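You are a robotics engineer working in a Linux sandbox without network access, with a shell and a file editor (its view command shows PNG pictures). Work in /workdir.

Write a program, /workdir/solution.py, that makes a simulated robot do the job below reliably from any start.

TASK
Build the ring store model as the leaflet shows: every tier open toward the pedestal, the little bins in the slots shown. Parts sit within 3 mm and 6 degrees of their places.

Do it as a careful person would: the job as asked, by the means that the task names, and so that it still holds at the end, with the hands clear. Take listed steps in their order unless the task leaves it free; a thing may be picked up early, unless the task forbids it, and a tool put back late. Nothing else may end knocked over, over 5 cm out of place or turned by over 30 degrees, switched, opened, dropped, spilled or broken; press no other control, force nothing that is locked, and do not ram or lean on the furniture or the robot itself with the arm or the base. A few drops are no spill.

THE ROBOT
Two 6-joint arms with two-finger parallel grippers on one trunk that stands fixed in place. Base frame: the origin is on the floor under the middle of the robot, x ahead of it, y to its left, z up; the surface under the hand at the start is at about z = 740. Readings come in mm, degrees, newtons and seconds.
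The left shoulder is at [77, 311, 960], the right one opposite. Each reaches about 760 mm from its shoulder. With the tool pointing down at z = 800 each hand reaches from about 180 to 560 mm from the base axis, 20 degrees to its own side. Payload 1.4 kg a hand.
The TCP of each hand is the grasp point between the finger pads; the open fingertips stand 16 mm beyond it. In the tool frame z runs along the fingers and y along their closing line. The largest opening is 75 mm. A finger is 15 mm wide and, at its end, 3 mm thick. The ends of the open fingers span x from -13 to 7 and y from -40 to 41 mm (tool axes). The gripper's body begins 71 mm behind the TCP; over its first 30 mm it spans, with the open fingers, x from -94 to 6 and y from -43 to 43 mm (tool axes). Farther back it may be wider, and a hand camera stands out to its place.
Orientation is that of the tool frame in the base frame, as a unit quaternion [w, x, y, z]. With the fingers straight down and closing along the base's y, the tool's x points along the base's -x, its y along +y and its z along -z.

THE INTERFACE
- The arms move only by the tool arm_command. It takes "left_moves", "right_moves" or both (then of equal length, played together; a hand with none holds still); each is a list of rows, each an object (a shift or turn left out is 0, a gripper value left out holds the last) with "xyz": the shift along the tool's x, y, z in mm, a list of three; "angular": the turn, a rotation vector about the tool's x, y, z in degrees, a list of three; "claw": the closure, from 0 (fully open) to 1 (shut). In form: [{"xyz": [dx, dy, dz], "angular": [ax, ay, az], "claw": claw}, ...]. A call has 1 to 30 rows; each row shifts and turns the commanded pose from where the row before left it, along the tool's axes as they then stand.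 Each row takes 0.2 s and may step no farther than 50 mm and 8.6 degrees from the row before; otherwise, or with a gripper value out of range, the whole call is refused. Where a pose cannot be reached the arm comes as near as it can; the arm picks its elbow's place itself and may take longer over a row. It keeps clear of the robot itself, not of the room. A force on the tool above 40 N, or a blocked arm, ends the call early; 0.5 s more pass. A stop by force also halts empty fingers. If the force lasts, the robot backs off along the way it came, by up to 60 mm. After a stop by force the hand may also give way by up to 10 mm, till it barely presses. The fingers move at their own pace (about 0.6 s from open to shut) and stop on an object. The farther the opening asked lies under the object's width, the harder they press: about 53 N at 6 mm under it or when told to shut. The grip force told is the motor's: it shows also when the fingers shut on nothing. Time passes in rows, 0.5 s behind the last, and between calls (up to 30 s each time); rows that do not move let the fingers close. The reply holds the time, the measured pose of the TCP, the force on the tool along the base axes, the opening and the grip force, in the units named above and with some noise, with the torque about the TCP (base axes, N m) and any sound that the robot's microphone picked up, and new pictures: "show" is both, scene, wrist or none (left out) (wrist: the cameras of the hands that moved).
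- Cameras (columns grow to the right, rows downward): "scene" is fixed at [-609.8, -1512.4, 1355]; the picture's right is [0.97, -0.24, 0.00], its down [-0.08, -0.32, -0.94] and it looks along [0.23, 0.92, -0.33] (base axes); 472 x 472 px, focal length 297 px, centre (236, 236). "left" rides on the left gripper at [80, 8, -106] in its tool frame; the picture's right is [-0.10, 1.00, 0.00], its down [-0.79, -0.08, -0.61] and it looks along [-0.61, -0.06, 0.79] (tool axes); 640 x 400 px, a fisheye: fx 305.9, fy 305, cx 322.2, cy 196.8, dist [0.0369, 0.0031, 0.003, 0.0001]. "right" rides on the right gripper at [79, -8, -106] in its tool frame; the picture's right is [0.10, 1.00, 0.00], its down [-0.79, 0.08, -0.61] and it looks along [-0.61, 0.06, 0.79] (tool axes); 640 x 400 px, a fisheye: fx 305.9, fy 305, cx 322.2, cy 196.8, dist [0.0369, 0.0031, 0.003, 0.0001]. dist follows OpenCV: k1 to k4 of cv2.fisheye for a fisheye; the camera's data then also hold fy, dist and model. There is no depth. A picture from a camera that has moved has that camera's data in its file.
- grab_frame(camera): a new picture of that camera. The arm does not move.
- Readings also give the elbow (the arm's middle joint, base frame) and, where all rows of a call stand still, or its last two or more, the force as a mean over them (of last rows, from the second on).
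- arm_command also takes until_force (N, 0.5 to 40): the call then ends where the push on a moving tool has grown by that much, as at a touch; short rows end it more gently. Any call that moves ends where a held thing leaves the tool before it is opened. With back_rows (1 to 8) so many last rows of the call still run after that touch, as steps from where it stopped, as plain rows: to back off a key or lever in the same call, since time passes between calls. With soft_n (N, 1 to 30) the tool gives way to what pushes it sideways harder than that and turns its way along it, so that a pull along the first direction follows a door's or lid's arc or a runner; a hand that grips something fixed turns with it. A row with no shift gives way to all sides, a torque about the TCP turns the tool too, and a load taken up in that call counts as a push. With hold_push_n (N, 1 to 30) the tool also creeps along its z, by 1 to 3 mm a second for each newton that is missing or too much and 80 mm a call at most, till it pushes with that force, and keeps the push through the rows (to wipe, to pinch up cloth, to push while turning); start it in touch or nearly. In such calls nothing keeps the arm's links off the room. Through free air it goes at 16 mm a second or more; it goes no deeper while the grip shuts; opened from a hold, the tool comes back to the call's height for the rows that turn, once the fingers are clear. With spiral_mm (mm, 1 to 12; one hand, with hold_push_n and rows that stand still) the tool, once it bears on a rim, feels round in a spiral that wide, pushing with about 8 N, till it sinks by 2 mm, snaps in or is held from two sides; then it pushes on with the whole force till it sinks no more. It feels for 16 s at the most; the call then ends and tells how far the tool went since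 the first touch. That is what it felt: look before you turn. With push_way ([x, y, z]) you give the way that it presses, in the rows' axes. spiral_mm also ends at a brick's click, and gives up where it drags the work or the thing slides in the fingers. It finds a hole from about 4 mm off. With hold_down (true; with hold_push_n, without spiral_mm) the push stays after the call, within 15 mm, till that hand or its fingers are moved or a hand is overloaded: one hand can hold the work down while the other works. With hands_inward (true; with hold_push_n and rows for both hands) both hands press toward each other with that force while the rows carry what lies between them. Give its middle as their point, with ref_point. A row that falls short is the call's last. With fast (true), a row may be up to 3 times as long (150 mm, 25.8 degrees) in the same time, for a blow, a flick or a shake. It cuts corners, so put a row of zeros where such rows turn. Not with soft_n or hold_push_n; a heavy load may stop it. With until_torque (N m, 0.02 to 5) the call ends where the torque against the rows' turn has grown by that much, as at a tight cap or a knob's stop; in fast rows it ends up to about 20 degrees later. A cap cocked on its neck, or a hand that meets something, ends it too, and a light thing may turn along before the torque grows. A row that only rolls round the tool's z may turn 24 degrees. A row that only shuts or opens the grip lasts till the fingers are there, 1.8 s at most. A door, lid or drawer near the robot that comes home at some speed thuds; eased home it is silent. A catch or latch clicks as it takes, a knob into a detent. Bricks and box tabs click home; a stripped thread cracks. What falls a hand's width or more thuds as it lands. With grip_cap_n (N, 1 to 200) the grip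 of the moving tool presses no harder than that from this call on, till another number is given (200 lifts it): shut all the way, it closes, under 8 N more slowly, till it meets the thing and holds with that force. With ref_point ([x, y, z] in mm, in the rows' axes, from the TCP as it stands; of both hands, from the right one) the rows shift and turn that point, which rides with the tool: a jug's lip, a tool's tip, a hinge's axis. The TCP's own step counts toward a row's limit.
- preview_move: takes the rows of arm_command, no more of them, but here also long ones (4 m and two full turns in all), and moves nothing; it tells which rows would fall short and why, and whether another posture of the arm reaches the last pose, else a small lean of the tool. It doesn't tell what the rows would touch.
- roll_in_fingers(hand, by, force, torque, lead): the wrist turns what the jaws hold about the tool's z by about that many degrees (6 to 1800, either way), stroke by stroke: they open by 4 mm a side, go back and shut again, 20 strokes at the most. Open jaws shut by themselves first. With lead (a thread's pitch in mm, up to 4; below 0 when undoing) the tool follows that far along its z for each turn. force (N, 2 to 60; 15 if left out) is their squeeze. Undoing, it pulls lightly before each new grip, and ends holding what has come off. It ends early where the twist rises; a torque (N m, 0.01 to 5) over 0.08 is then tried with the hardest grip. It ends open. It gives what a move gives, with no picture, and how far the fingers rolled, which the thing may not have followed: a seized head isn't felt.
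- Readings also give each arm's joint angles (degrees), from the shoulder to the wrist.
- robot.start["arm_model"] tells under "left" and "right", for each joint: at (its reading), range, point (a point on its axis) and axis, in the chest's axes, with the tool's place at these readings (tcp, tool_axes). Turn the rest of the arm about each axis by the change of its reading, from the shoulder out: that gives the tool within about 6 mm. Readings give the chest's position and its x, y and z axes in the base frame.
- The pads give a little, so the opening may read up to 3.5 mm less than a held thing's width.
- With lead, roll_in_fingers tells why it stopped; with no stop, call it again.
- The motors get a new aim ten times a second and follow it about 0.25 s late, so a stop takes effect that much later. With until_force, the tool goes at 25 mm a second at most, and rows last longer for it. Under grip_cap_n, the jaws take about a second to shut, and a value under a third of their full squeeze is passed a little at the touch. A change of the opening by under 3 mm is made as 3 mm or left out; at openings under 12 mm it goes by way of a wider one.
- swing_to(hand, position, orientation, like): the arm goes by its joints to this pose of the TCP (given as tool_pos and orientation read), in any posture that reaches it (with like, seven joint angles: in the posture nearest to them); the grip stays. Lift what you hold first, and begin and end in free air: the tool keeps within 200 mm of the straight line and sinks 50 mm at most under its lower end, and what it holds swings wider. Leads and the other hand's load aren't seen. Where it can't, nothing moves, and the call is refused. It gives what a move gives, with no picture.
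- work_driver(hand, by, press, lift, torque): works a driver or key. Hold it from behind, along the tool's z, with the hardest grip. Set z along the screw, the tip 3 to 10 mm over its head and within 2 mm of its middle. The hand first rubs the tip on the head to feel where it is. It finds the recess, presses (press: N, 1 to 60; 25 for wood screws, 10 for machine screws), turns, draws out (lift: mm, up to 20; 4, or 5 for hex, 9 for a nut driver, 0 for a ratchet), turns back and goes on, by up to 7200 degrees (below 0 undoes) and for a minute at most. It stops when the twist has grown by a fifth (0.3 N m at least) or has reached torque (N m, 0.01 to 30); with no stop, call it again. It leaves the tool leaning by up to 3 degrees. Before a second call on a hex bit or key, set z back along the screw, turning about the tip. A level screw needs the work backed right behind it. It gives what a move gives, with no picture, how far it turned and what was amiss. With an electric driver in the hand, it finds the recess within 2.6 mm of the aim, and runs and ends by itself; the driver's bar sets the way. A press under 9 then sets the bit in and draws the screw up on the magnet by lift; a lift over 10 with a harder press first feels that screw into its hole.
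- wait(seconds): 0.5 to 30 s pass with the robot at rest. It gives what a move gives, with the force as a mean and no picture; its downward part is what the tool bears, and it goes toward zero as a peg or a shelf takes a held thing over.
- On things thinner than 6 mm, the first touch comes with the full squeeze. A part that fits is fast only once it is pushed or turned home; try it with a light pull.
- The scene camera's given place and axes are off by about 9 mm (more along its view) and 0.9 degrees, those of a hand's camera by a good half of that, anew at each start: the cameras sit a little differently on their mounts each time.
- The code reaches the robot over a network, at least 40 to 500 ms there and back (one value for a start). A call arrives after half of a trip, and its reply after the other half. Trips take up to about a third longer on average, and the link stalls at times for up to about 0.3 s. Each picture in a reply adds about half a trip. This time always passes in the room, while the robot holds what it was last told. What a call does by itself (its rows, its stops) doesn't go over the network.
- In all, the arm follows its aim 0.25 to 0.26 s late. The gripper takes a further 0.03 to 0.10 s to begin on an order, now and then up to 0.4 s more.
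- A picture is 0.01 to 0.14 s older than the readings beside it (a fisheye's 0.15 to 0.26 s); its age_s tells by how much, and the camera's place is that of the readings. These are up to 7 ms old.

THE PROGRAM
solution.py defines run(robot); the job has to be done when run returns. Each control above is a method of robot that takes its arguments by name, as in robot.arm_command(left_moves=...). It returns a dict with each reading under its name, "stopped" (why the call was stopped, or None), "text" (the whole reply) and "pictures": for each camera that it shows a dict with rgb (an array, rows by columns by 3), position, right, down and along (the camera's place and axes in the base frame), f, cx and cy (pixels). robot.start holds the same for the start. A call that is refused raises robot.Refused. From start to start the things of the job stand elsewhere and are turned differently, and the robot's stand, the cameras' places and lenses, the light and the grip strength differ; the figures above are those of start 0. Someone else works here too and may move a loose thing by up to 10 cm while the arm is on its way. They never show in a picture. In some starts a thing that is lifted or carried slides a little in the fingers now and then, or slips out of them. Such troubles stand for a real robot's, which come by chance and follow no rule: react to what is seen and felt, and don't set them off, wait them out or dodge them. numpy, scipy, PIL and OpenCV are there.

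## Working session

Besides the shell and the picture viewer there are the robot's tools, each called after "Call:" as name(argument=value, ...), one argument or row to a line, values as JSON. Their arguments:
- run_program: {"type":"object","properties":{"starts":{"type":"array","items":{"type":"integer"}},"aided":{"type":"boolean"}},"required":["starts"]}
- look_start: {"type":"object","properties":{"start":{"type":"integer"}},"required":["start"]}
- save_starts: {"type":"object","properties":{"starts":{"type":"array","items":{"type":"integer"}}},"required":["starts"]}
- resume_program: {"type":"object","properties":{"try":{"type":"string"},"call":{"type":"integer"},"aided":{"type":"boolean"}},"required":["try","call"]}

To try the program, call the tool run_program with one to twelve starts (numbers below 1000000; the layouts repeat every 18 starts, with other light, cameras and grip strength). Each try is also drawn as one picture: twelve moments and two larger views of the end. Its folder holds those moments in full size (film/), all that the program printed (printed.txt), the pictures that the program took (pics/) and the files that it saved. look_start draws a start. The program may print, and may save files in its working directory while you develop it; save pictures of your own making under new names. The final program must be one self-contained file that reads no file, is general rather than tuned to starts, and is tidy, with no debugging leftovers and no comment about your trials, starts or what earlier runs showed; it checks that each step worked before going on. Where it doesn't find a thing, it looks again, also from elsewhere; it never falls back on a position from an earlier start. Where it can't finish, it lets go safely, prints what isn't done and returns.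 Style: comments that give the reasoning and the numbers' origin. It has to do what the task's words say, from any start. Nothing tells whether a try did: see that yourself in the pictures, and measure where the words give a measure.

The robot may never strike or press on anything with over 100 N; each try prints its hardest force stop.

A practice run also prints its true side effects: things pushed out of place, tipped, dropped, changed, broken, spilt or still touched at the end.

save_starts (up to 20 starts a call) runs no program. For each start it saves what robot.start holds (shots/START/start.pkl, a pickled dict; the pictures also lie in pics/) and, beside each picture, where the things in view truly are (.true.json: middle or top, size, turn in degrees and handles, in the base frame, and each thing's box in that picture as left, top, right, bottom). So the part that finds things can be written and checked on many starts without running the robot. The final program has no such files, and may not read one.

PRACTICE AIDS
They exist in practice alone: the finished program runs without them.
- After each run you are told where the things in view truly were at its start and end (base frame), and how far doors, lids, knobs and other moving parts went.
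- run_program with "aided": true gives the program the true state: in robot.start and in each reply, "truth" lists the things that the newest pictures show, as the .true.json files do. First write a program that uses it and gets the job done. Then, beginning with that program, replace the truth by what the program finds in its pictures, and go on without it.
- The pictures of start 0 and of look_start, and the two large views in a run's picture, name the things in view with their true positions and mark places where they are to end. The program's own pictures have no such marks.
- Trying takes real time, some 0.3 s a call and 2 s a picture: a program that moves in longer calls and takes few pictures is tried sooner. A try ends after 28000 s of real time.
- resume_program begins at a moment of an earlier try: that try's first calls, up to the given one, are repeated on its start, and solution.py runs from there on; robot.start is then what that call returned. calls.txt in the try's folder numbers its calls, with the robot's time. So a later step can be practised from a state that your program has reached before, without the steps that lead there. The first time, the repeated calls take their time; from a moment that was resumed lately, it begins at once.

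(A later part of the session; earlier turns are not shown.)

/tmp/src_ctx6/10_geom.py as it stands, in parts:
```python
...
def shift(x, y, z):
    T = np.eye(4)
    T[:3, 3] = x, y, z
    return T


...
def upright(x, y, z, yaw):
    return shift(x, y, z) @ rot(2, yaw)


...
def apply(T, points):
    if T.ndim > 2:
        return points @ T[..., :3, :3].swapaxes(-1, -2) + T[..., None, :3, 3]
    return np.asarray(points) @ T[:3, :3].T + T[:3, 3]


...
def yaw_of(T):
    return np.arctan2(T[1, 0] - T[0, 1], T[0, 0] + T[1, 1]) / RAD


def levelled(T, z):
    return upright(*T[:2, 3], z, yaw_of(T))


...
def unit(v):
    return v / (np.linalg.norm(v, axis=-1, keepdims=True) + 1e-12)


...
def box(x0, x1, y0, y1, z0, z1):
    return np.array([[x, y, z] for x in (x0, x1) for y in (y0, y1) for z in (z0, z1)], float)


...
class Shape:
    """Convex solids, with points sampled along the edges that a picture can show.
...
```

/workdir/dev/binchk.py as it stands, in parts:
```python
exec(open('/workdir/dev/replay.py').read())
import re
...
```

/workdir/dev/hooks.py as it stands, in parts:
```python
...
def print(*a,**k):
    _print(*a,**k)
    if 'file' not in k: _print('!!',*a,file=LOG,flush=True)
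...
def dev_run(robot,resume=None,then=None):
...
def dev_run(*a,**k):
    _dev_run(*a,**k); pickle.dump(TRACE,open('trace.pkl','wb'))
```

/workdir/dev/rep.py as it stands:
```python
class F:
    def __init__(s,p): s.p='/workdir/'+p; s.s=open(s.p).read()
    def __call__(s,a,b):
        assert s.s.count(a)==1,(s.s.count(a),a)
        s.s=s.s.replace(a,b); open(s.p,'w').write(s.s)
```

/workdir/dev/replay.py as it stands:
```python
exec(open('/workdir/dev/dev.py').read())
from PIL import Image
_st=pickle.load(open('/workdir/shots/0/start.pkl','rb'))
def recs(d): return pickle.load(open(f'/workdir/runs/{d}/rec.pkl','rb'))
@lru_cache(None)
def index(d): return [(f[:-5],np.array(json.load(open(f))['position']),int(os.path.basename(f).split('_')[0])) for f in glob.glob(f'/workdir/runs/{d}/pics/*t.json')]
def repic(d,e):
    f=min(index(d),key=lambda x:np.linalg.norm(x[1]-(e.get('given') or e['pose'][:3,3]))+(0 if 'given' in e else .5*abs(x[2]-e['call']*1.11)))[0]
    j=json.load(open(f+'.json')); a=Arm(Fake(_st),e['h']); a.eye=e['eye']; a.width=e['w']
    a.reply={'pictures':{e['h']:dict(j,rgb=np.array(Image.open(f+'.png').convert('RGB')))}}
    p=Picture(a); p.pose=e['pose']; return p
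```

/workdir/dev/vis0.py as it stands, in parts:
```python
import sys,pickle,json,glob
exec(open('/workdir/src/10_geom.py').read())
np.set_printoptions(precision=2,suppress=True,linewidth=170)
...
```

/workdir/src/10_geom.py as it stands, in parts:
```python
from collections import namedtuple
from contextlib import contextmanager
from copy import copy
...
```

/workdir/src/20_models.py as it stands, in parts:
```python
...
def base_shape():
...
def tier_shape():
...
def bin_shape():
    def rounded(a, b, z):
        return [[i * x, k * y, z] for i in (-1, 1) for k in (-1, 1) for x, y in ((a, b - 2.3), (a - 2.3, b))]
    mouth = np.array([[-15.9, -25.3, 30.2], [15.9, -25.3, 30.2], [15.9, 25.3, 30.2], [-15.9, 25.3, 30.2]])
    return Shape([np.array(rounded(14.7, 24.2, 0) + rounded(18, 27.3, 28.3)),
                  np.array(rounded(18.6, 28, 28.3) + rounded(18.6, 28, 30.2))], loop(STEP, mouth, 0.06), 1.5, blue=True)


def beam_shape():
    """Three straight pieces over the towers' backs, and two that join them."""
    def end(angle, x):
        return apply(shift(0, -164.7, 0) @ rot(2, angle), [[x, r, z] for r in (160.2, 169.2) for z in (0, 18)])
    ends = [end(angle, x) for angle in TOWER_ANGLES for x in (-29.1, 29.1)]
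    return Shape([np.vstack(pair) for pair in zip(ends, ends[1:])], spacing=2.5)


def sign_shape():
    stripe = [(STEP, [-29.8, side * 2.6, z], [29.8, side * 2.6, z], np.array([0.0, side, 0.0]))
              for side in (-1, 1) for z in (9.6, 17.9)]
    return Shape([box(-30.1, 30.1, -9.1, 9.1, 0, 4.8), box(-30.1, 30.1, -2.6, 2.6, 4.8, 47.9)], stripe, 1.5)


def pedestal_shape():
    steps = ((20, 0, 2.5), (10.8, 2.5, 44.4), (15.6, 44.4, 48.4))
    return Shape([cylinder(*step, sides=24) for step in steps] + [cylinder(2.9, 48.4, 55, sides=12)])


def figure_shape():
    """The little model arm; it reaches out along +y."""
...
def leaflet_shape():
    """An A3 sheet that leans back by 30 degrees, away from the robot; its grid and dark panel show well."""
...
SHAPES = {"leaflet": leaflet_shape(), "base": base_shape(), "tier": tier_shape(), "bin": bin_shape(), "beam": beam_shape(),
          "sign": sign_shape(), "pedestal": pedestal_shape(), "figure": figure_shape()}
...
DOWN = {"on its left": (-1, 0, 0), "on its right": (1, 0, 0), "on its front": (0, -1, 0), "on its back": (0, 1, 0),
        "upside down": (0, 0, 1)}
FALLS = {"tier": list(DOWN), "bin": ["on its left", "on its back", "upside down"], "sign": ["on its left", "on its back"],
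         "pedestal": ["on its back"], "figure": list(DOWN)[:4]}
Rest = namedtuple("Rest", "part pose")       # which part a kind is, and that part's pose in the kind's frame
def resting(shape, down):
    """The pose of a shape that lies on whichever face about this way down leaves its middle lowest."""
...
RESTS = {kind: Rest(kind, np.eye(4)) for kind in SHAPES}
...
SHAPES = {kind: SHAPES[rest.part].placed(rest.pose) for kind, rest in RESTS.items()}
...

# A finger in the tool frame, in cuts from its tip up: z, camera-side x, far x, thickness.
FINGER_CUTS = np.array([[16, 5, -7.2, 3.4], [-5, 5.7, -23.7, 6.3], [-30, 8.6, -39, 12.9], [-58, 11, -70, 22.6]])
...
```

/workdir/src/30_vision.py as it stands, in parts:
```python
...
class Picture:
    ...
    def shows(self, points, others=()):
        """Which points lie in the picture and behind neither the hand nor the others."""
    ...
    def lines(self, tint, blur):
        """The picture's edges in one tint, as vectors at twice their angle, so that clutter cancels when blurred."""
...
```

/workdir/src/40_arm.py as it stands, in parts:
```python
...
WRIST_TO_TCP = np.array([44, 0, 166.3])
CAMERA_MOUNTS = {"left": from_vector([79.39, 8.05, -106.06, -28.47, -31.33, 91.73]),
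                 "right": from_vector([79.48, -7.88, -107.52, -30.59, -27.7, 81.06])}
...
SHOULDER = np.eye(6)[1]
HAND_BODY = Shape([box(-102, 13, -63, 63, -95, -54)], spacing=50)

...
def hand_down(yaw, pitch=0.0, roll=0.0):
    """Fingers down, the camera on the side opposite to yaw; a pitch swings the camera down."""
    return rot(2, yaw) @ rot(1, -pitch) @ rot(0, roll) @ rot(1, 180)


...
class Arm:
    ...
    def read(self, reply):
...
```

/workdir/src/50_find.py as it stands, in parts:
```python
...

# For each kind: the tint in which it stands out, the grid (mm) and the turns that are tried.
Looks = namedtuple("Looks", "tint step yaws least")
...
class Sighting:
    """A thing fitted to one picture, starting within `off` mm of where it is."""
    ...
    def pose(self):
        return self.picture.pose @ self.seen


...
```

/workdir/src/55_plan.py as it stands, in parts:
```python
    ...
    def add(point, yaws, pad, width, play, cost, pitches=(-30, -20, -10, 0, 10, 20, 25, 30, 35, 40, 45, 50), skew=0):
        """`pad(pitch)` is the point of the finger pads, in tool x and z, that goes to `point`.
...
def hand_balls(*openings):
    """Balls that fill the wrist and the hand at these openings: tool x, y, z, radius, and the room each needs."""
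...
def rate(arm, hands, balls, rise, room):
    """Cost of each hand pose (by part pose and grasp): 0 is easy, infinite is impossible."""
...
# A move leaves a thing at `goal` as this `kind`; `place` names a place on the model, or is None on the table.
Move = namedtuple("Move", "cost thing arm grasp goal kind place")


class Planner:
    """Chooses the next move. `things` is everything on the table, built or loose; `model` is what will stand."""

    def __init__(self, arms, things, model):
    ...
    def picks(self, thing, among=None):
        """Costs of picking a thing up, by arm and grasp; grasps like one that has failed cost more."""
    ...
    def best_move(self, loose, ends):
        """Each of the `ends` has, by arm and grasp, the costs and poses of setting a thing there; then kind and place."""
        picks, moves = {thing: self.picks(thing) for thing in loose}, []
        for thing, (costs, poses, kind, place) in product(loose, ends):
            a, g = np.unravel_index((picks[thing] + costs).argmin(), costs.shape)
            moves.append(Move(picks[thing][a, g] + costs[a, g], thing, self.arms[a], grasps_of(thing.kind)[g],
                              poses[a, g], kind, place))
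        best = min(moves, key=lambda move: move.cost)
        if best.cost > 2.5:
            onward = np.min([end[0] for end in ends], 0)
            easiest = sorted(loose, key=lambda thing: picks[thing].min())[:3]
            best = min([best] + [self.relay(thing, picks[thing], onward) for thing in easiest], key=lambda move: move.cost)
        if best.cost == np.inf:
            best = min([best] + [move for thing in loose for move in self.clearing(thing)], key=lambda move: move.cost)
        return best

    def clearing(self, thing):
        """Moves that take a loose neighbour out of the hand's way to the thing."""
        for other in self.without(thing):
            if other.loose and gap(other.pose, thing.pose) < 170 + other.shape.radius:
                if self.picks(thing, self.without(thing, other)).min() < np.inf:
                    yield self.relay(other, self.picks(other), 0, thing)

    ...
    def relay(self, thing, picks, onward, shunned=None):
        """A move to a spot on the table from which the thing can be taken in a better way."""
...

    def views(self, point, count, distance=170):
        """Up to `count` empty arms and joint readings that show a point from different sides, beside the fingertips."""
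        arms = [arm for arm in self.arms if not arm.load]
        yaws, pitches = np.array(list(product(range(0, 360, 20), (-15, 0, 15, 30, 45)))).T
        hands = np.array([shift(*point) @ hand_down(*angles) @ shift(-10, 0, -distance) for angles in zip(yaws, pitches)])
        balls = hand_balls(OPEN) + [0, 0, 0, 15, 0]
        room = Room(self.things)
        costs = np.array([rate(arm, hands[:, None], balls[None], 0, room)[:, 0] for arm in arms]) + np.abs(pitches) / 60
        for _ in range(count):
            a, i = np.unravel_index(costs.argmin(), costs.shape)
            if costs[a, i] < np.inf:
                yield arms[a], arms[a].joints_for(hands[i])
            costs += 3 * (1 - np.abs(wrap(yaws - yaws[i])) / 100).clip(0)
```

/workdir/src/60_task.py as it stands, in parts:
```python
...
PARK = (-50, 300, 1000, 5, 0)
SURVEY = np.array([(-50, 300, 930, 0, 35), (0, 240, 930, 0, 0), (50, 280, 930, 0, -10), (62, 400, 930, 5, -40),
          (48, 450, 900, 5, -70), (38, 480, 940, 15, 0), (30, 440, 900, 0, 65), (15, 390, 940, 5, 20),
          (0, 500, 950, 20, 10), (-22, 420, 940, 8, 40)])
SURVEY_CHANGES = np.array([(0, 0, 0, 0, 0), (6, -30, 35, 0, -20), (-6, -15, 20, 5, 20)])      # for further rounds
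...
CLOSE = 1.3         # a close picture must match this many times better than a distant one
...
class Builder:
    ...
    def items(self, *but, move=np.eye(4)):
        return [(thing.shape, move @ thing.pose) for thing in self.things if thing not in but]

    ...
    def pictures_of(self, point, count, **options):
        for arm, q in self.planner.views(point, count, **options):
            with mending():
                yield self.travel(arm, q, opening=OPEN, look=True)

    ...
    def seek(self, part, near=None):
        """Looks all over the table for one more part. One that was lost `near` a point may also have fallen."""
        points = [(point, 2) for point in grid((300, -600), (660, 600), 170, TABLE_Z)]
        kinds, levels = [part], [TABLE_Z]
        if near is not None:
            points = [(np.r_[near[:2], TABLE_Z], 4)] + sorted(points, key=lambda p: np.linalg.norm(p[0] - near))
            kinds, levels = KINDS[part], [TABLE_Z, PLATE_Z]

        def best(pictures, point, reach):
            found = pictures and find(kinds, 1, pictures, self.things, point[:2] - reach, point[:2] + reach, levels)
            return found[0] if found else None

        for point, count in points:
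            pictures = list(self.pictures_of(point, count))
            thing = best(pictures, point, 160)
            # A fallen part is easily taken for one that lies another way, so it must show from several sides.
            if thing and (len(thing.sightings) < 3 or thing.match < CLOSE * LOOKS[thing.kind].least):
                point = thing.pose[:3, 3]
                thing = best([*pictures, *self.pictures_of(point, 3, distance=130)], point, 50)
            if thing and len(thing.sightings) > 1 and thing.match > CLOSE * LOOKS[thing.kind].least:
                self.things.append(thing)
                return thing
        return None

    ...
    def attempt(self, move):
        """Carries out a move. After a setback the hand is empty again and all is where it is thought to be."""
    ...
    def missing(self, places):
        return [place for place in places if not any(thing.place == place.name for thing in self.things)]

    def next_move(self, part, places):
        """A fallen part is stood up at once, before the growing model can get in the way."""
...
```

View /workdir/runs/043_start60/m/243.jpg

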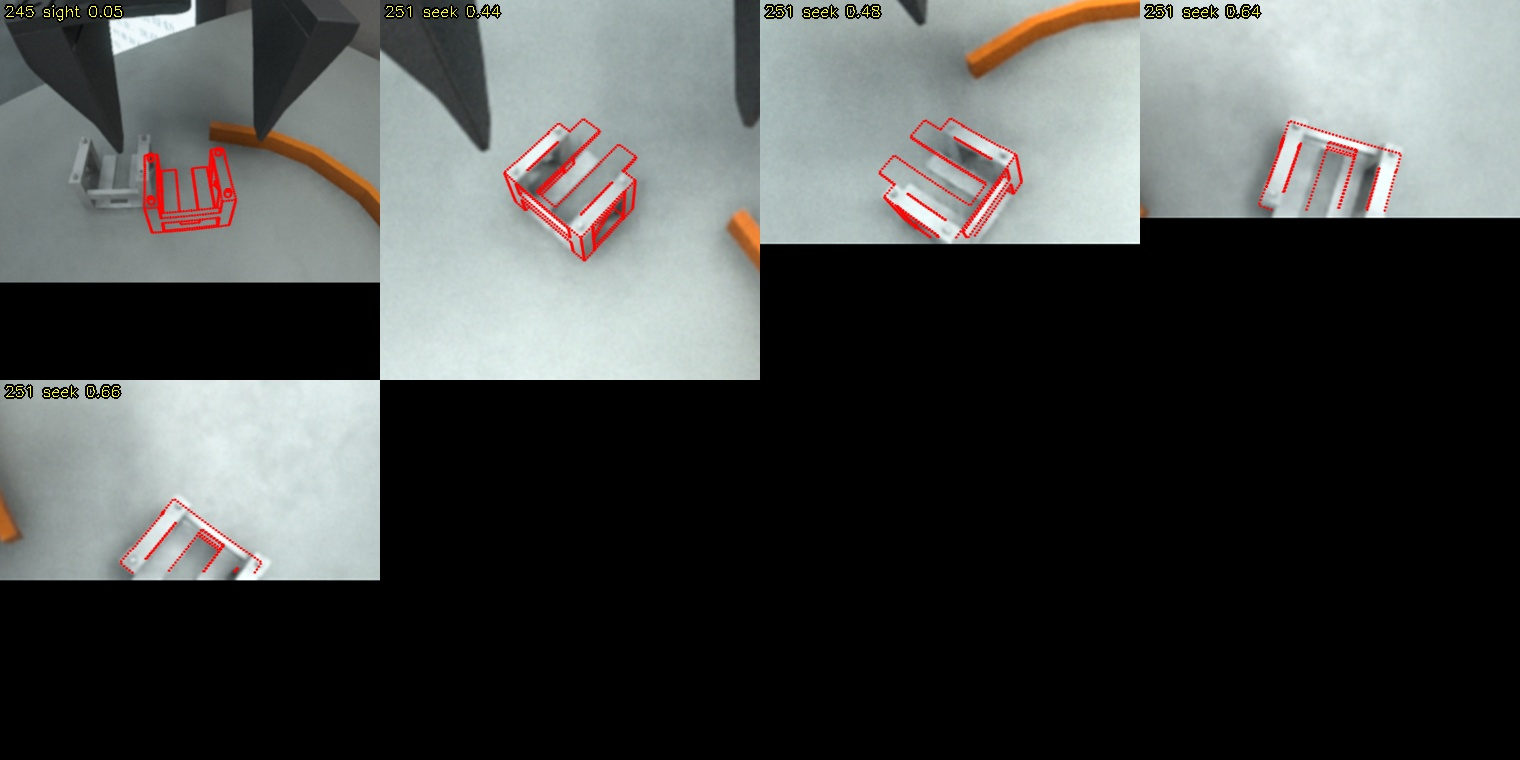

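View /workdir/runs/043_start60/m/251.jpg

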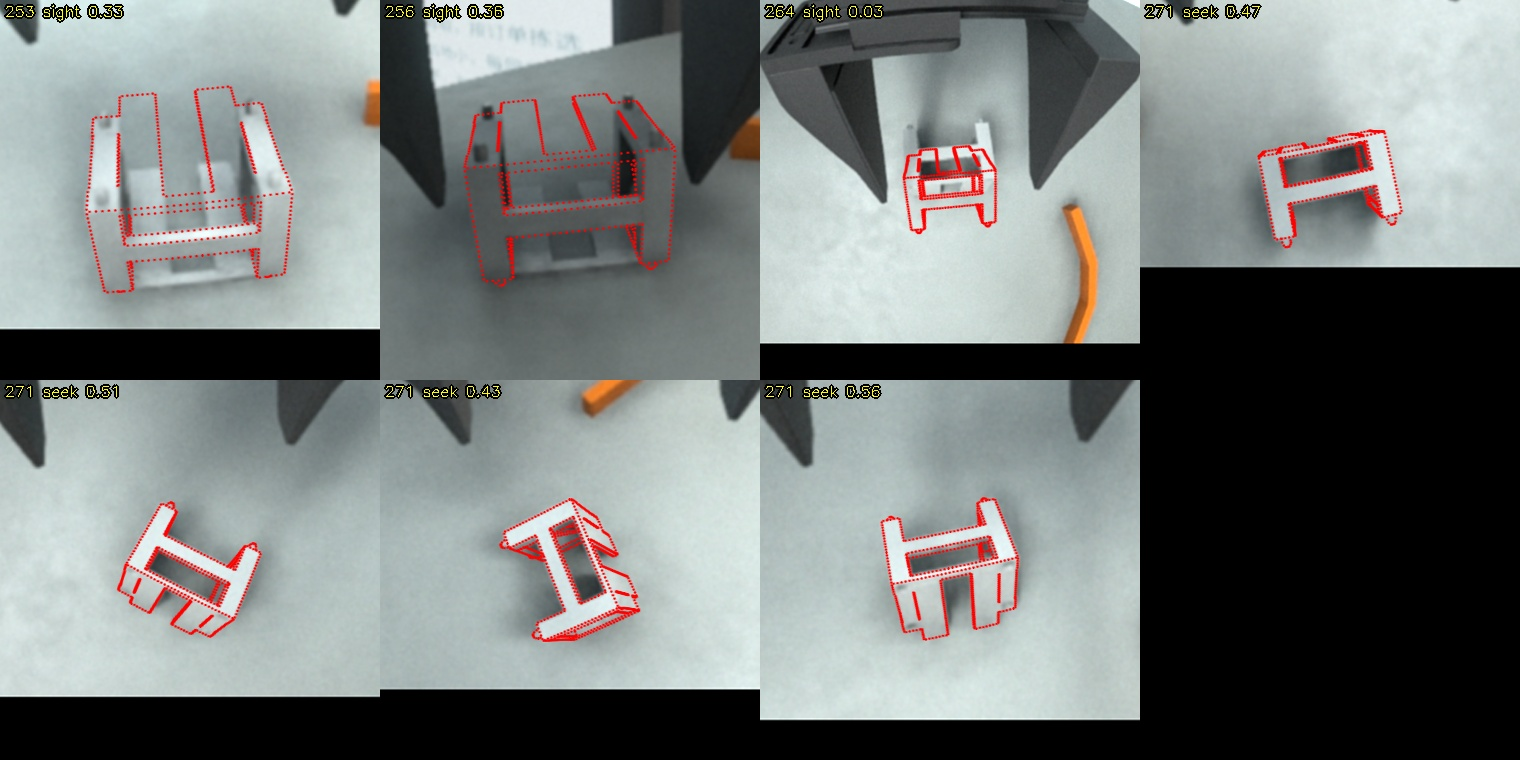

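```bash
cd /workdir && cat > dev/updown.py <<'EOF'
exec(open('/workdir/dev/replay.py').read())
rows=[]
for d in sys.argv[1:]:
    R=[e for e in recs(d) if e['tag']=='sight' and e['off']==8 and e['things'][e['i']][0]=='tier']
    for e in R:
        p=repic(d,e); T=e['things'][e['i']][1]; others=[(SHAPES[k],P) for n,(k,P,_) in enumerate(e['things']) if n!=e['i']]
        s=Sighting(p,'tier',T,others,8)
        if s.match<.33: continue
        T=levelled(s.pose,TABLE_Z); c=apply(T,SHAPES['tier'].centre)
        best=max(Sighting(p,'tier upside down',upright(c[0],c[1],TABLE_Z,yaw_of(T)+a),others,6).match for a in (0,180))
        el=np.arcsin(unit(p.pose[:3,3]-c)[2])/RAD
        rows.append((el,s.match,best,np.linalg.norm(p.pose[:3,3]-c)))
rows=np.array(sorted(rows))
for a,b in ((0,40),(40,50),(50,60),(60,70),(70,80),(80,91)):
    r=rows[(rows[:,0]>=a)&(rows[:,0]<b)]
    if len(r): print(a,b,len(r),'right',r[:,1].mean().round(2),'wrong',r[:,2].mean().round(2),'ratio mean/max',(r[:,2]/r[:,1]).mean().round(2),(r[:,2]/r[:,1]).max().round(2),'dist',r[:,3].mean().round())
EOF
python dev/updown.py 043_start56 043_start57 043_start58 043_start59 043_start60 043_start61 041_start48 041_start49 041_start50 041_start52 041_start53; grep -h "seek \|cand tier" runs/0[34]*/log.txt | grep -B6 "seek tier" | cut -c1-110 | tail -70
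```

```text
0 40 17 right 0.54 wrong 0.31 ratio mean/max 0.58 0.87 dist 176.0
40 50 34 right 0.52 wrong 0.3 ratio mean/max 0.58 0.75 dist 180.0
50 60 41 right 0.56 wrong 0.36 ratio mean/max 0.66 0.8 dist 188.0
60 70 16 right 0.54 wrong 0.42 ratio mean/max 0.77 0.92 dist 198.0
70 80 31 right 0.51 wrong 0.42 ratio mean/max 0.82 1.03 dist 222.0
80 91 1 right 0.58 wrong 0.46 ratio mean/max 0.78 0.78 dist 190.0
--
   cand tier on its front [511. 199. 740. 173.] 0.19 n4 1s
   cand tier on its front [546.  72. 754.  88.] 0.22 n3 1s
   cand tier on its back [509. 197. 740.  -7.] 0.28 n4 1s
   cand tier on its back [ 551.   74.  754. -146.] 0.14 n3 1s
   cand tier upside down [512. 203. 740.  -6.] 0.43 n4 1s
   cand tier upside down [ 416.   79.  754. -179.] 0.28 n3 1s
 seek tier 356 -> ('tier', array([512., 199., 740., 174.]), 0.43)
--
   cand tier on its front [ 331.  175.  740. -141.] 0.19 n3 1s
   cand tier on its front [383.  77. 754.  91.] 0.25 n2 1s
   cand tier on its back [331. 175. 740.  39.] 0.23 n3 1s
   cand tier on its back [375.  65. 754. -95.] 0.21 n2 1s
   cand tier upside down [328. 178. 740.  39.] 0.33 n3 1s
   cand tier upside down [ 376.   74.  754. -180.] 0.30 n2 1s
 seek tier 377 -> ('tier', array([ 331.,  173.,  740., -141.]), 0.39)
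--
   cand tier on its front [418. 135. 740. 103.] 0.19 n4 1s
   cand tier on its front [430.  65. 754.  93.] 0.20 n3 1s
   cand tier on its back [ 331.   10.  740. -176.] 0.14 n2 1s
   cand tier on its back [475.  62. 754. 180.] 0.14 n4 1s
   cand tier upside down [403. 133. 740. 103.] 0.46 n4 1s
   cand tier upside down [ 528.  -23.  754. -177.] 0.19 n3 1s
 seek tier 405 -> ('tier', array([410., 142., 740., -72.]), 0.46)
--
   cand tier on its front [401. 265. 740. 166.] 0.27 n4 1s
   cand tier on its front [365. 163. 754.  92.] 0.23 n3 1s
   cand tier on its back [403. 277. 740. 170.] 0.24 n4 1s
   cand tier on its back [372. 166. 754. -90.] 0.22 n3 1s
   cand tier upside down [400. 272. 740. 171.] 0.41 n4 1s
   cand tier upside down [389. 171. 754. 179.] 0.34 n3 1s
 seek tier 286 -> ('tier', array([402., 278., 740., -10.]), 0.48)
--
   cand tier on its front [414. 209. 740. 118.] 0.19 n3 1s
   cand tier on its front [499. 118. 754.  91.] 0.12 n4 1s
   cand tier on its back [422. 212. 740. 125.] 0.17 n3 1s
   cand tier on its back [430. 119. 754. -94.] 0.22 n4 1s
   cand tier upside down [422. 213. 740. 117.] 0.26 n3 1s
   cand tier upside down [ 501.  115.  754. -150.] 0.14 n4 1s
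 seek tier 235 -> ('tier on its left', array([ 430.,  217.,  740., -152.]), 0.46)
--
   cand tier on its front [ 389.   -9.  740. -154.] 0.12 n3 1s
   cand tier on its front [468. -78. 754. -92.] 0.07 n3 0s
   cand tier on its back [402.  -7. 740.  23.] 0.23 n3 1s
   cand tier on its back [451. -74. 754.  93.] 0.13 n3 1s
   cand tier upside down [400.  -4. 740.  26.] 0.40 n3 1s
   cand tier upside down [417. -69. 754. 179.] 0.19 n3 1s
 seek tier 152 -> ('tier', array([ 404.,   -7.,  740., -152.]), 0.46)
   cand tier [370. 363. 740. 175.] 0.37 n3 1s
   cand tier on its left [348. 363. 740. -90.] 0.22 n3 1s
   cand tier on its right [368. 353. 740.  85.] 0.20 n4 1s
   cand tier on its front [378. 371. 740. -95.] 0.16 n3 1s
   cand tier on its back [369. 367. 740.  -1.] 0.21 n3 1s
   cand tier upside down [374. 372. 740.  -7.] 0.36 n3 1s
 seek tier 77 -> ('tier', array([370., 363., 740., 175.]), 0.37)
--
   cand tier [446. 409. 740. 144.] 0.48 n4 1s
   cand tier on its left [ 447.  410.  740. -125.] 0.24 n4 1s
   cand tier on its right [442. 407. 740.  55.] 0.22 n4 1s
   cand tier on its front [431. 387. 740. -36.] 0.16 n4 1s
   cand tier on its back [442. 414. 740. -32.] 0.23 n4 1s
   cand tier upside down [452. 413. 740. -36.] 0.53 n4 1s
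 seek tier 251 -> ('tier upside down', array([452., 413., 740., -36.]), 0.53)
   cand tier [424. 427. 740. 107.] 0.16 n4 1s
   cand tier on its left [425. 416. 740.  67.] 0.08 n4 1s
   cand tier on its right [ 437.  445.  740. -173.] 0.12 n4 1s
   cand tier on its front [ 430.  421.  740. -164.] 0.47 n4 1s
   cand tier on its back [428. 427. 740.  21.] 0.29 n4 1s
   cand tier upside down [434. 428. 740. 108.] 0.23 n4 2s
 seek tier 271 -> ('tier on its front', array([ 430.,  421.,  740., -164.]), 0.47)
```

```bash
cd /workdir && cat > /tmp/e1.py <<'EOF'
exec(open('/workdir/dev/rep.py').read())
rep=F('src/55_plan.py')
rep('''    def views(self, point, count, distance=170):
        """Up to `count` empty arms and joint readings that show a point from different sides, beside the fingertips."""
''','''    def views(self, point, count, distance=170, pitch=0):
        """Up to `count` empty arms and joint readings that show a point from different sides, at about this pitch."""
''')
rep('''        costs = np.array([rate(arm, hands[:, None], balls[None], 0, room)[:, 0] for arm in arms]) + np.abs(pitches) / 60
''','''        costs = np.array([rate(arm, hands[:, None], balls[None], 0, room)[:, 0] for arm in arms])
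        costs += np.abs(pitches - pitch) / 45
''')
rep=F('src/60_task.py')
rep('''            thing = best(pictures, point, 160)
            # A fallen part is easily taken for one that lies another way, so it must show from several sides.
            if thing and (len(thing.sightings) < 3 or thing.match < CLOSE * LOOKS[thing.kind].least):
                point = thing.pose[:3, 3]
                thing = best([*pictures, *self.pictures_of(point, 3, distance=130)], point, 50)
''','''            # From above, a part is easily taken for one that lies another way; slanting views tell them apart.
            if thing := best(pictures, point, 160):
                point = thing.pose[:3, 3]
                thing = best([*pictures, *self.pictures_of(point, 3, distance=130, pitch=30)], point, 50)
''')
EOF
python /tmp/e1.py && cat > solution.py <<'EOF'
exec(open('/workdir/dev/hooks.py').read())
def then(b):
    t=min((t for t in b.things if t.kind=='tier' and t.loose),key=lambda t:np.linalg.norm(t.pose[:2,3]-[476,358]))
    for step in b.steps:
        if b.missing(step): break
    for _ in range(2):
        m=b.next_move('tier',b.missing(step)); b.attempt(m)
def run(robot): dev_run(robot, resume='/workdir/runs/043_start60/st/243.pkl', then=then)
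EOF
sed -n 240,247p runs/043_start60/calls.txt | cut -c1-120
```

```text
240 806.2 s arm_command
241 807.7 s arm_command
242 809.4 s arm_command
243 813.0 s arm_command
244 820.3 s arm_command
245 825.0 s arm_command
246 826.8 s arm_command
247 833.4 s arm_command
```

Call:
resume_program(
  try="043_start60",
  call=243,
)

```text
start 60: the program ran to its end; ended at 928 s after 24 calls; force stops 0; side effects: none; picture: runs/044_start60/film.png
truly, at the start (base frame, mm): model base middle [473.0, -31.0, 751.0], turned -77.0 degrees; rack tier middle [288.0, -72.0, 762.0], turned 90.0 degrees; rack tier middle [277.0, 126.0, 762.0], turned -136.0 degrees; rack tier middle [290.0, 251.0, 762.0], turned -140.0 degrees; model bin middle [278.0, -175.0, 755.0], turned -120.0 degrees; model bin middle [382.0, -253.0, 755.0], turned -1.0 degrees; rack tier middle [382.0, 191.0, 762.0], turned -95.0 degrees; rack tier middle [487.0, 208.0, 762.0], turned -57.0 degrees; rack tier middle [366.0, 380.0, 762.0], turned -176.0 degrees; model bin middle [302.0, -375.0, 755.0], turned -77.0 degrees; model bin middle [508.0, -410.0, 755.0], turned 118.0 degrees; rack tier middle [423.0, 513.0, 762.0], turned -107.0 degrees; rack tier middle [700.0, 281.0, 762.0], turned -114.0 degrees; rack tier middle [489.0, 359.0, 762.0], turned 145.0 degrees; model bin middle [369.0, -447.0, 755.0], turned 81.0 degrees; model bin middle [630.0, -329.0, 755.0], turned 160.0 degrees
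truly, at the end (base frame, mm): model base middle [473.0, -31.0, 751.0], turned -77.0 degrees; rack tier middle [497.0, 58.0, 854.0], turned -42.0 degrees; rack tier middle [540.0, -15.0, 815.0], turned -77.0 degrees; rack tier middle [533.0, -100.0, 854.0], turned -112.0 degrees; model bin middle [278.0, -175.0, 755.0], turned -120.0 degrees; model bin middle [530.0, -98.0, 811.0], turned -113.0 degrees; rack tier middle [497.0, 58.0, 776.0], turned -42.0 degrees; rack tier middle [534.0, -100.0, 776.0], turned -112.0 degrees; rack tier middle [497.0, 58.0, 815.0], turned -42.0 degrees; model bin middle [302.0, -375.0, 755.0], turned -77.0 degrees; model bin middle [531.0, -97.0, 772.0], turned 67.0 degrees; rack tier middle [540.0, -15.0, 776.0], turned -77.0 degrees; rack tier middle [534.0, -100.0, 815.0], turned -112.0 degrees; rack tier middle [356.0, 192.0, 762.0], turned -15.0 degrees; model bin middle [496.0, 56.0, 772.0], turned 139.0 degrees; model bin middle [630.0, -329.0, 755.0], turned 160.0 degrees
Setback: a tier is not where it was.
calls 267 MB 268 real 319 missing ['tier 3 of the middle tower', 'bin 3 of the left tower', 'bin 3 of the middle tower']
```

```bash
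cd /workdir && cut -c1-150 runs/044_start60/log.txt; ls runs/044_start60/m
```

```text
== call 243 real 268 tier [476. 358. 145.] Lw58y-90p10 cost 1.5 -> [350. 200. -15.] 
  sight 0.04 moved [ 0. -0.  0.  0.]
!! Setback: a tier is not where it was.
   cand tier [446. 409. 740. 144.] 0.50 n4 1s
   cand tier on its left [ 447.  408.  740. -126.] 0.26 n4 1s
   cand tier on its right [459. 406. 740.  55.] 0.26 n4 1s
   cand tier on its front [441. 398. 740. -31.] 0.21 n4 1s
   cand tier on its back [440. 403. 740. -36.] 0.24 n4 1s
   cand tier upside down [447. 412. 740. -34.] 0.52 n4 1s
   cand tier [444. 405. 740. 144.] 0.45 n4 2s
   cand tier on its left [ 444.  408.  740. -127.] 0.14 n4 1s
   cand tier on its right [446. 406. 740.  55.] 0.12 n4 1s
   cand tier on its front [441. 411. 740. -32.] 0.12 n4 1s
   cand tier on its back [441. 413. 740. -36.] 0.23 n4 1s
   cand tier upside down [450. 416. 740. -36.] 0.32 n4 1s
 seek tier 256 -> ('tier', array([444., 405., 740., 144.]), 0.45)
== call 256 real 304 tier [444. 405. 144.] Lw58y-90p10 cost 1.6 -> [350. 200. -15.] 
  sight 0.59 moved [ 1.4 -3.1 -0.5 -0.3]
  sight 0.61 moved [-0.6  0.6  0.3 -0. ]
  grip 0 57.0 16.5
  grip 74 74.0 0.0
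  sight 0.54 moved [-1.2  0.4  0.3  0.1]
!! calls 267 MB 268 real 319 missing ['tier 3 of the middle tower', 'bin 3 of the left tower', 'bin 3 of the middle tower']
243.jpg
256.jpg
```

```bash
cd /workdir && awk 'length>120{print FILENAME":"FNR": "length": "$0}' src/*.py; python -m pyflakes --version 2>/dev/null; python -m pycodestyle --version 2>/dev/null; grep -n -i "start \|try\b\|run \|trial\|earlier" src/*.py | grep "#\|\"\"\"" | cut -c1-170
```

```text
src/20_models.py:127: 123: SHAPES = {"leaflet": leaflet_shape(), "base": base_shape(), "tier": tier_shape(), "bin": bin_shape(), "beam": beam_shape(),
src/20_models.py:134: 122: FALLS = {"tier": list(DOWN), "bin": ["on its left", "on its back", "upside down"], "sign": ["on its left", "on its back"],
src/20_models.py:151: 121: RESTS.update({f"{part} {side}": Rest(part, resting(SHAPES[part], DOWN[side])) for part in FALLS for side in FALLS[part]})
src/30_vision.py:129: 121:         found = cv2.remap(self.picture.lines(tint, 0.7), self.pixels[None].astype(np.float32), None, cv2.INTER_LINEAR)[0]
src/55_plan.py:86: 121:         add((0, 24, 73), (-90,), lambda pitch: (-2, 8), 18, 10, 1.5, np.arange(25, 45, 1.5))      # for the longest reach
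src/55_plan.py:113: 126:         for x, radius in zip(np.linspace(near - thick / 2, far + thick / 3, count), np.linspace(1 / 2, 1 / 3, count) * thick):
src/55_plan.py:142: 126:             self.across[..., k + 1] = cv2.distanceTransform(np.uint8(tops <= level + 0.5), cv2.DIST_L2, 5).clip(0, 999) * cell
src/55_plan.py:298: 122:         """Each of the `ends` has, by arm and grasp, the costs and poses of setting a thing there; then kind and place."""
src/55_plan.py:308: 123:             best = min([best] + [self.relay(thing, picks[thing], onward) for thing in easiest], key=lambda move: move.cost)
src/55_plan.py:372: 122:         hands = np.array([shift(*point) @ hand_down(*angles) @ shift(-10, 0, -distance) for angles in zip(yaws, pitches)])
src/20_models.py:129:SYMMETRY = {"bin": 180, "sign": 180, "pedestal": 1}       # turns that make no difference
src/40_arm.py:72:    """A step went wrong in a way that another try may mend."""
src/40_arm.py:161:        """Rows count from the commanded pose, which is not known at the start or after a stop; a swing sets it."""
src/55_plan.py:11:# `hand` is the hand's pose in the part's frame. The fingers come down in the pose `pick` at the opening `entry`
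src/60_task.py:101:            aside += 0.6 * (above.shift - off.shift - aside)        # the next try allows for its drift on the way down
src/60_task.py:293:        # Fit upon fit can creep along the line of sight, so the earlier ones compete as the start.
```

```bash
cd /workdir && cat > /tmp/e2.py <<'EOF'
exec(open('/workdir/dev/rep.py').read())
rep=F('src/10_geom.py')
rep('''from collections import namedtuple
''','''"""Builds the ring store model as its leaflet shows.

The arms are soft and their readings are some millimetres and degrees off, while the parts' pegs
allow about one millimetre. So everything rests on the hand cameras:

1. Both hands look over the table. Edge models of the parts are fitted to the pictures, which gives
   the parts' places, the arms' errors and, from the sticker on the base, the slots that get a bin.
2. For each of the leaflet's steps, a planner picks the part, arm and grasp that leave the most room.
   A part that cannot go straight to its place is first set down where it can be taken better.
3. A part only goes down when one picture shows it in line with the model. It is looked at again
   before and after it is let go, and set in anew if it does not sit.
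4. A part that has been moved or has slipped out is searched for, and stood up if it has fallen.
"""

from collections import namedtuple
''')
rep=F('src/20_models.py')
rep('''SHAPES = {"leaflet": leaflet_shape(), "base": base_shape(), "tier": tier_shape(), "bin": bin_shape(), "beam": beam_shape(),
          "sign": sign_shape(), "pedestal": pedestal_shape(), "figure": figure_shape()}''',
'''SHAPES = {"leaflet": leaflet_shape(), "base": base_shape(), "tier": tier_shape(), "bin": bin_shape(),
          "beam": beam_shape(), "sign": sign_shape(), "pedestal": pedestal_shape(), "figure": figure_shape()}''')
rep('''FALLS = {"tier": list(DOWN), "bin": ["on its left", "on its back", "upside down"], "sign": ["on its left", "on its back"],
         "pedestal": ["on its back"], "figure": list(DOWN)[:4]}''',
'''FALLS = {"tier": list(DOWN), "bin": ["on its left", "on its back", "upside down"],
         "sign": ["on its left", "on its back"], "pedestal": ["on its back"], "figure": list(DOWN)[:4]}''')
rep('''RESTS.update({f"{part} {side}": Rest(part, resting(SHAPES[part], DOWN[side])) for part in FALLS for side in FALLS[part]})''',
'''RESTS.update({f"{part} {side}": Rest(part, resting(SHAPES[part], DOWN[side]))
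              for part, sides in FALLS.items() for side in sides})''')
rep('''# A finger in the tool frame, in cuts from its tip up: z, camera-side x, far x, thickness.''',
'''# A finger in the tool frame as its camera shows it, in cuts from the tip up: z, camera-side x, far x, thickness.''')
rep=F('src/30_vision.py')
rep('''        found = cv2.remap(self.picture.lines(tint, 0.7), self.pixels[None].astype(np.float32), None, cv2.INTER_LINEAR)[0]
''','''        pixels = self.pixels[None].astype(np.float32)
        found = cv2.remap(self.picture.lines(tint, 0.7), pixels, None, cv2.INTER_LINEAR)[0]
''')
rep=F('src/40_arm.py')
rep('''CAMERA_MOUNTS = {''','''# The cameras' given places and axes on the hands, as shift and rotation vector.
CAMERA_MOUNTS = {''')
rep('''HAND_BODY = Shape([box(-102, 13, -63, 63, -95, -54)], spacing=50)''',
'''HAND_BODY = Shape([box(-102, 13, -63, 63, -95, -54)], spacing=50)      # covers all that the hand hides of a picture''')
rep=F('src/50_find.py')
rep('''# For each kind: the tint in which it stands out, the grid (mm) and the turns that are tried.''',
'''# For each kind: the tint in which it stands out, the grid (mm) and the turns that are tried,
# and the least match that counts: about half of what the real thing gets in a close picture.''')
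rep=F('src/55_plan.py')
rep('''        add((0, 24, 73), (-90,), lambda pitch: (-2, 8), 18, 10, 1.5, np.arange(25, 45, 1.5))      # for the longest reach
''','''        add((0, 24, 73), (-90,), lambda pitch: (-2, 8), 18, 10, 1.5, np.arange(25, 45, 1.5))    # reaches farthest
''')
rep('''        for x, radius in zip(np.linspace(near - thick / 2, far + thick / 3, count), np.linspace(1 / 2, 1 / 3, count) * thick):
''','''        for x, radius in np.linspace((near - thick / 2, thick / 2), (far + thick / 3, thick / 3), count):
''')
rep('''            self.across[..., k + 1] = cv2.distanceTransform(np.uint8(tops <= level + 0.5), cv2.DIST_L2, 5).clip(0, 999) * cell
''','''            open_air = np.uint8(tops <= level + 0.5)
            self.across[..., k + 1] = cv2.distanceTransform(open_air, cv2.DIST_L2, 5).clip(0, 999) * cell
''')
rep('''        """Each of the `ends` has, by arm and grasp, the costs and poses of setting a thing there; then kind and place."""''',
'''        """Each of the `ends` has the costs and poses of setting a thing there (by arm and grasp), kind and place."""''')
rep('''        best = min(moves, key=lambda move: move.cost)
''','''        best = cheapest(moves)
''')
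rep('''            best = min([best] + [self.relay(thing, picks[thing], onward) for thing in easiest], key=lambda move: move.cost)
''','''            best = cheapest([best] + [self.relay(thing, picks[thing], onward) for thing in easiest])
''')
rep('''            best = min([best] + [move for thing in loose for move in self.clearing(thing)], key=lambda move: move.cost)
''','''            best = cheapest([best] + [move for thing in loose for move in self.clearing(thing)])
''')
rep('''Move = namedtuple("Move", "cost thing arm grasp goal kind place")
''','''Move = namedtuple("Move", "cost thing arm grasp goal kind place")


def cheapest(moves):
    return min(moves, key=lambda move: move.cost)
''')
rep('''        hands = np.array([shift(*point) @ hand_down(*angles) @ shift(-10, 0, -distance) for angles in zip(yaws, pitches)])
''','''        hands = shift(*point) @ hand_down(yaws, pitches) @ shift(-10, 0, -distance)
''')
rep=F('src/60_task.py')
rep('''SURVEY = np.array([(-50, 300, 930, 0, 35), (0, 240, 930, 0, 0), (50, 280, 930, 0, -10), (62, 400, 930, 5, -40),
          (48, 450, 900, 5, -70), (38, 480, 940, 15, 0), (30, 440, 900, 0, 65), (15, 390, 940, 5, 20),
          (0, 500, 950, 20, 10), (-22, 420, 940, 8, 40)])''',
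'''SURVEY = np.array([(-50, 300, 930, 0, 35), (0, 240, 930, 0, 0), (50, 280, 930, 0, -10), (62, 400, 930, 5, -40),
                   (48, 450, 900, 5, -70), (38, 480, 940, 15, 0), (30, 440, 900, 0, 65), (15, 390, 940, 5, 20),
                   (0, 500, 950, 20, 10), (-22, 420, 940, 8, 40)])''')
EOF
cp -r src /tmp/src_before && python /tmp/e2.py && awk 'length>120{print FILENAME":"FNR": "length": "$0}' src/*.py; cat > /tmp/t.py <<'EOF'
exec(open('/workdir/dev/dev.py').read())
yaws, pitches = np.array(list(product(range(0, 360, 20), (-15, 0, 15, 30, 45)))).T
point=np.array([400.,20,740])
a=np.array([shift(*point) @ hand_down(*angles) @ shift(-10, 0, -170) for angles in zip(yaws, pitches)])
b=shift(*point) @ hand_down(yaws, pitches) @ shift(-10, 0, -170)
print(np.abs(a-b).max())
g={}
for f in sorted(glob.glob('/tmp/src_before/[1-9]*.py')): exec(open(f).read(),g)
print(np.abs(g['hand_balls'](50,30)-hand_balls(50,30)).max(), list(g['RESTS'])==list(RESTS))
EOF
python /tmp/t.py; grep -h "^  sight" runs/043*/log.txt | awk '{print $2}' | sort -n | awk '{a[NR]=$1} END{print a[int(NR*.05)],a[int(NR*.5)],a[int(NR*.95)]}'
```

```text
0.0
3.552713678800501e-15 True
0.42 0.63 0.85
```

```bash
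cd /workdir && sed -i 's/# and the least match that counts: about half of what the real thing gets in a close picture./# and the least match that counts: a good half of what the real thing gets in a close picture./' src/50_find.py && cat src/[1-9]*.py > solution.py && python -c "import ast;ast.parse(open('solution.py').read())" && wc -l solution.py
```

```text
2036 solution.py
```

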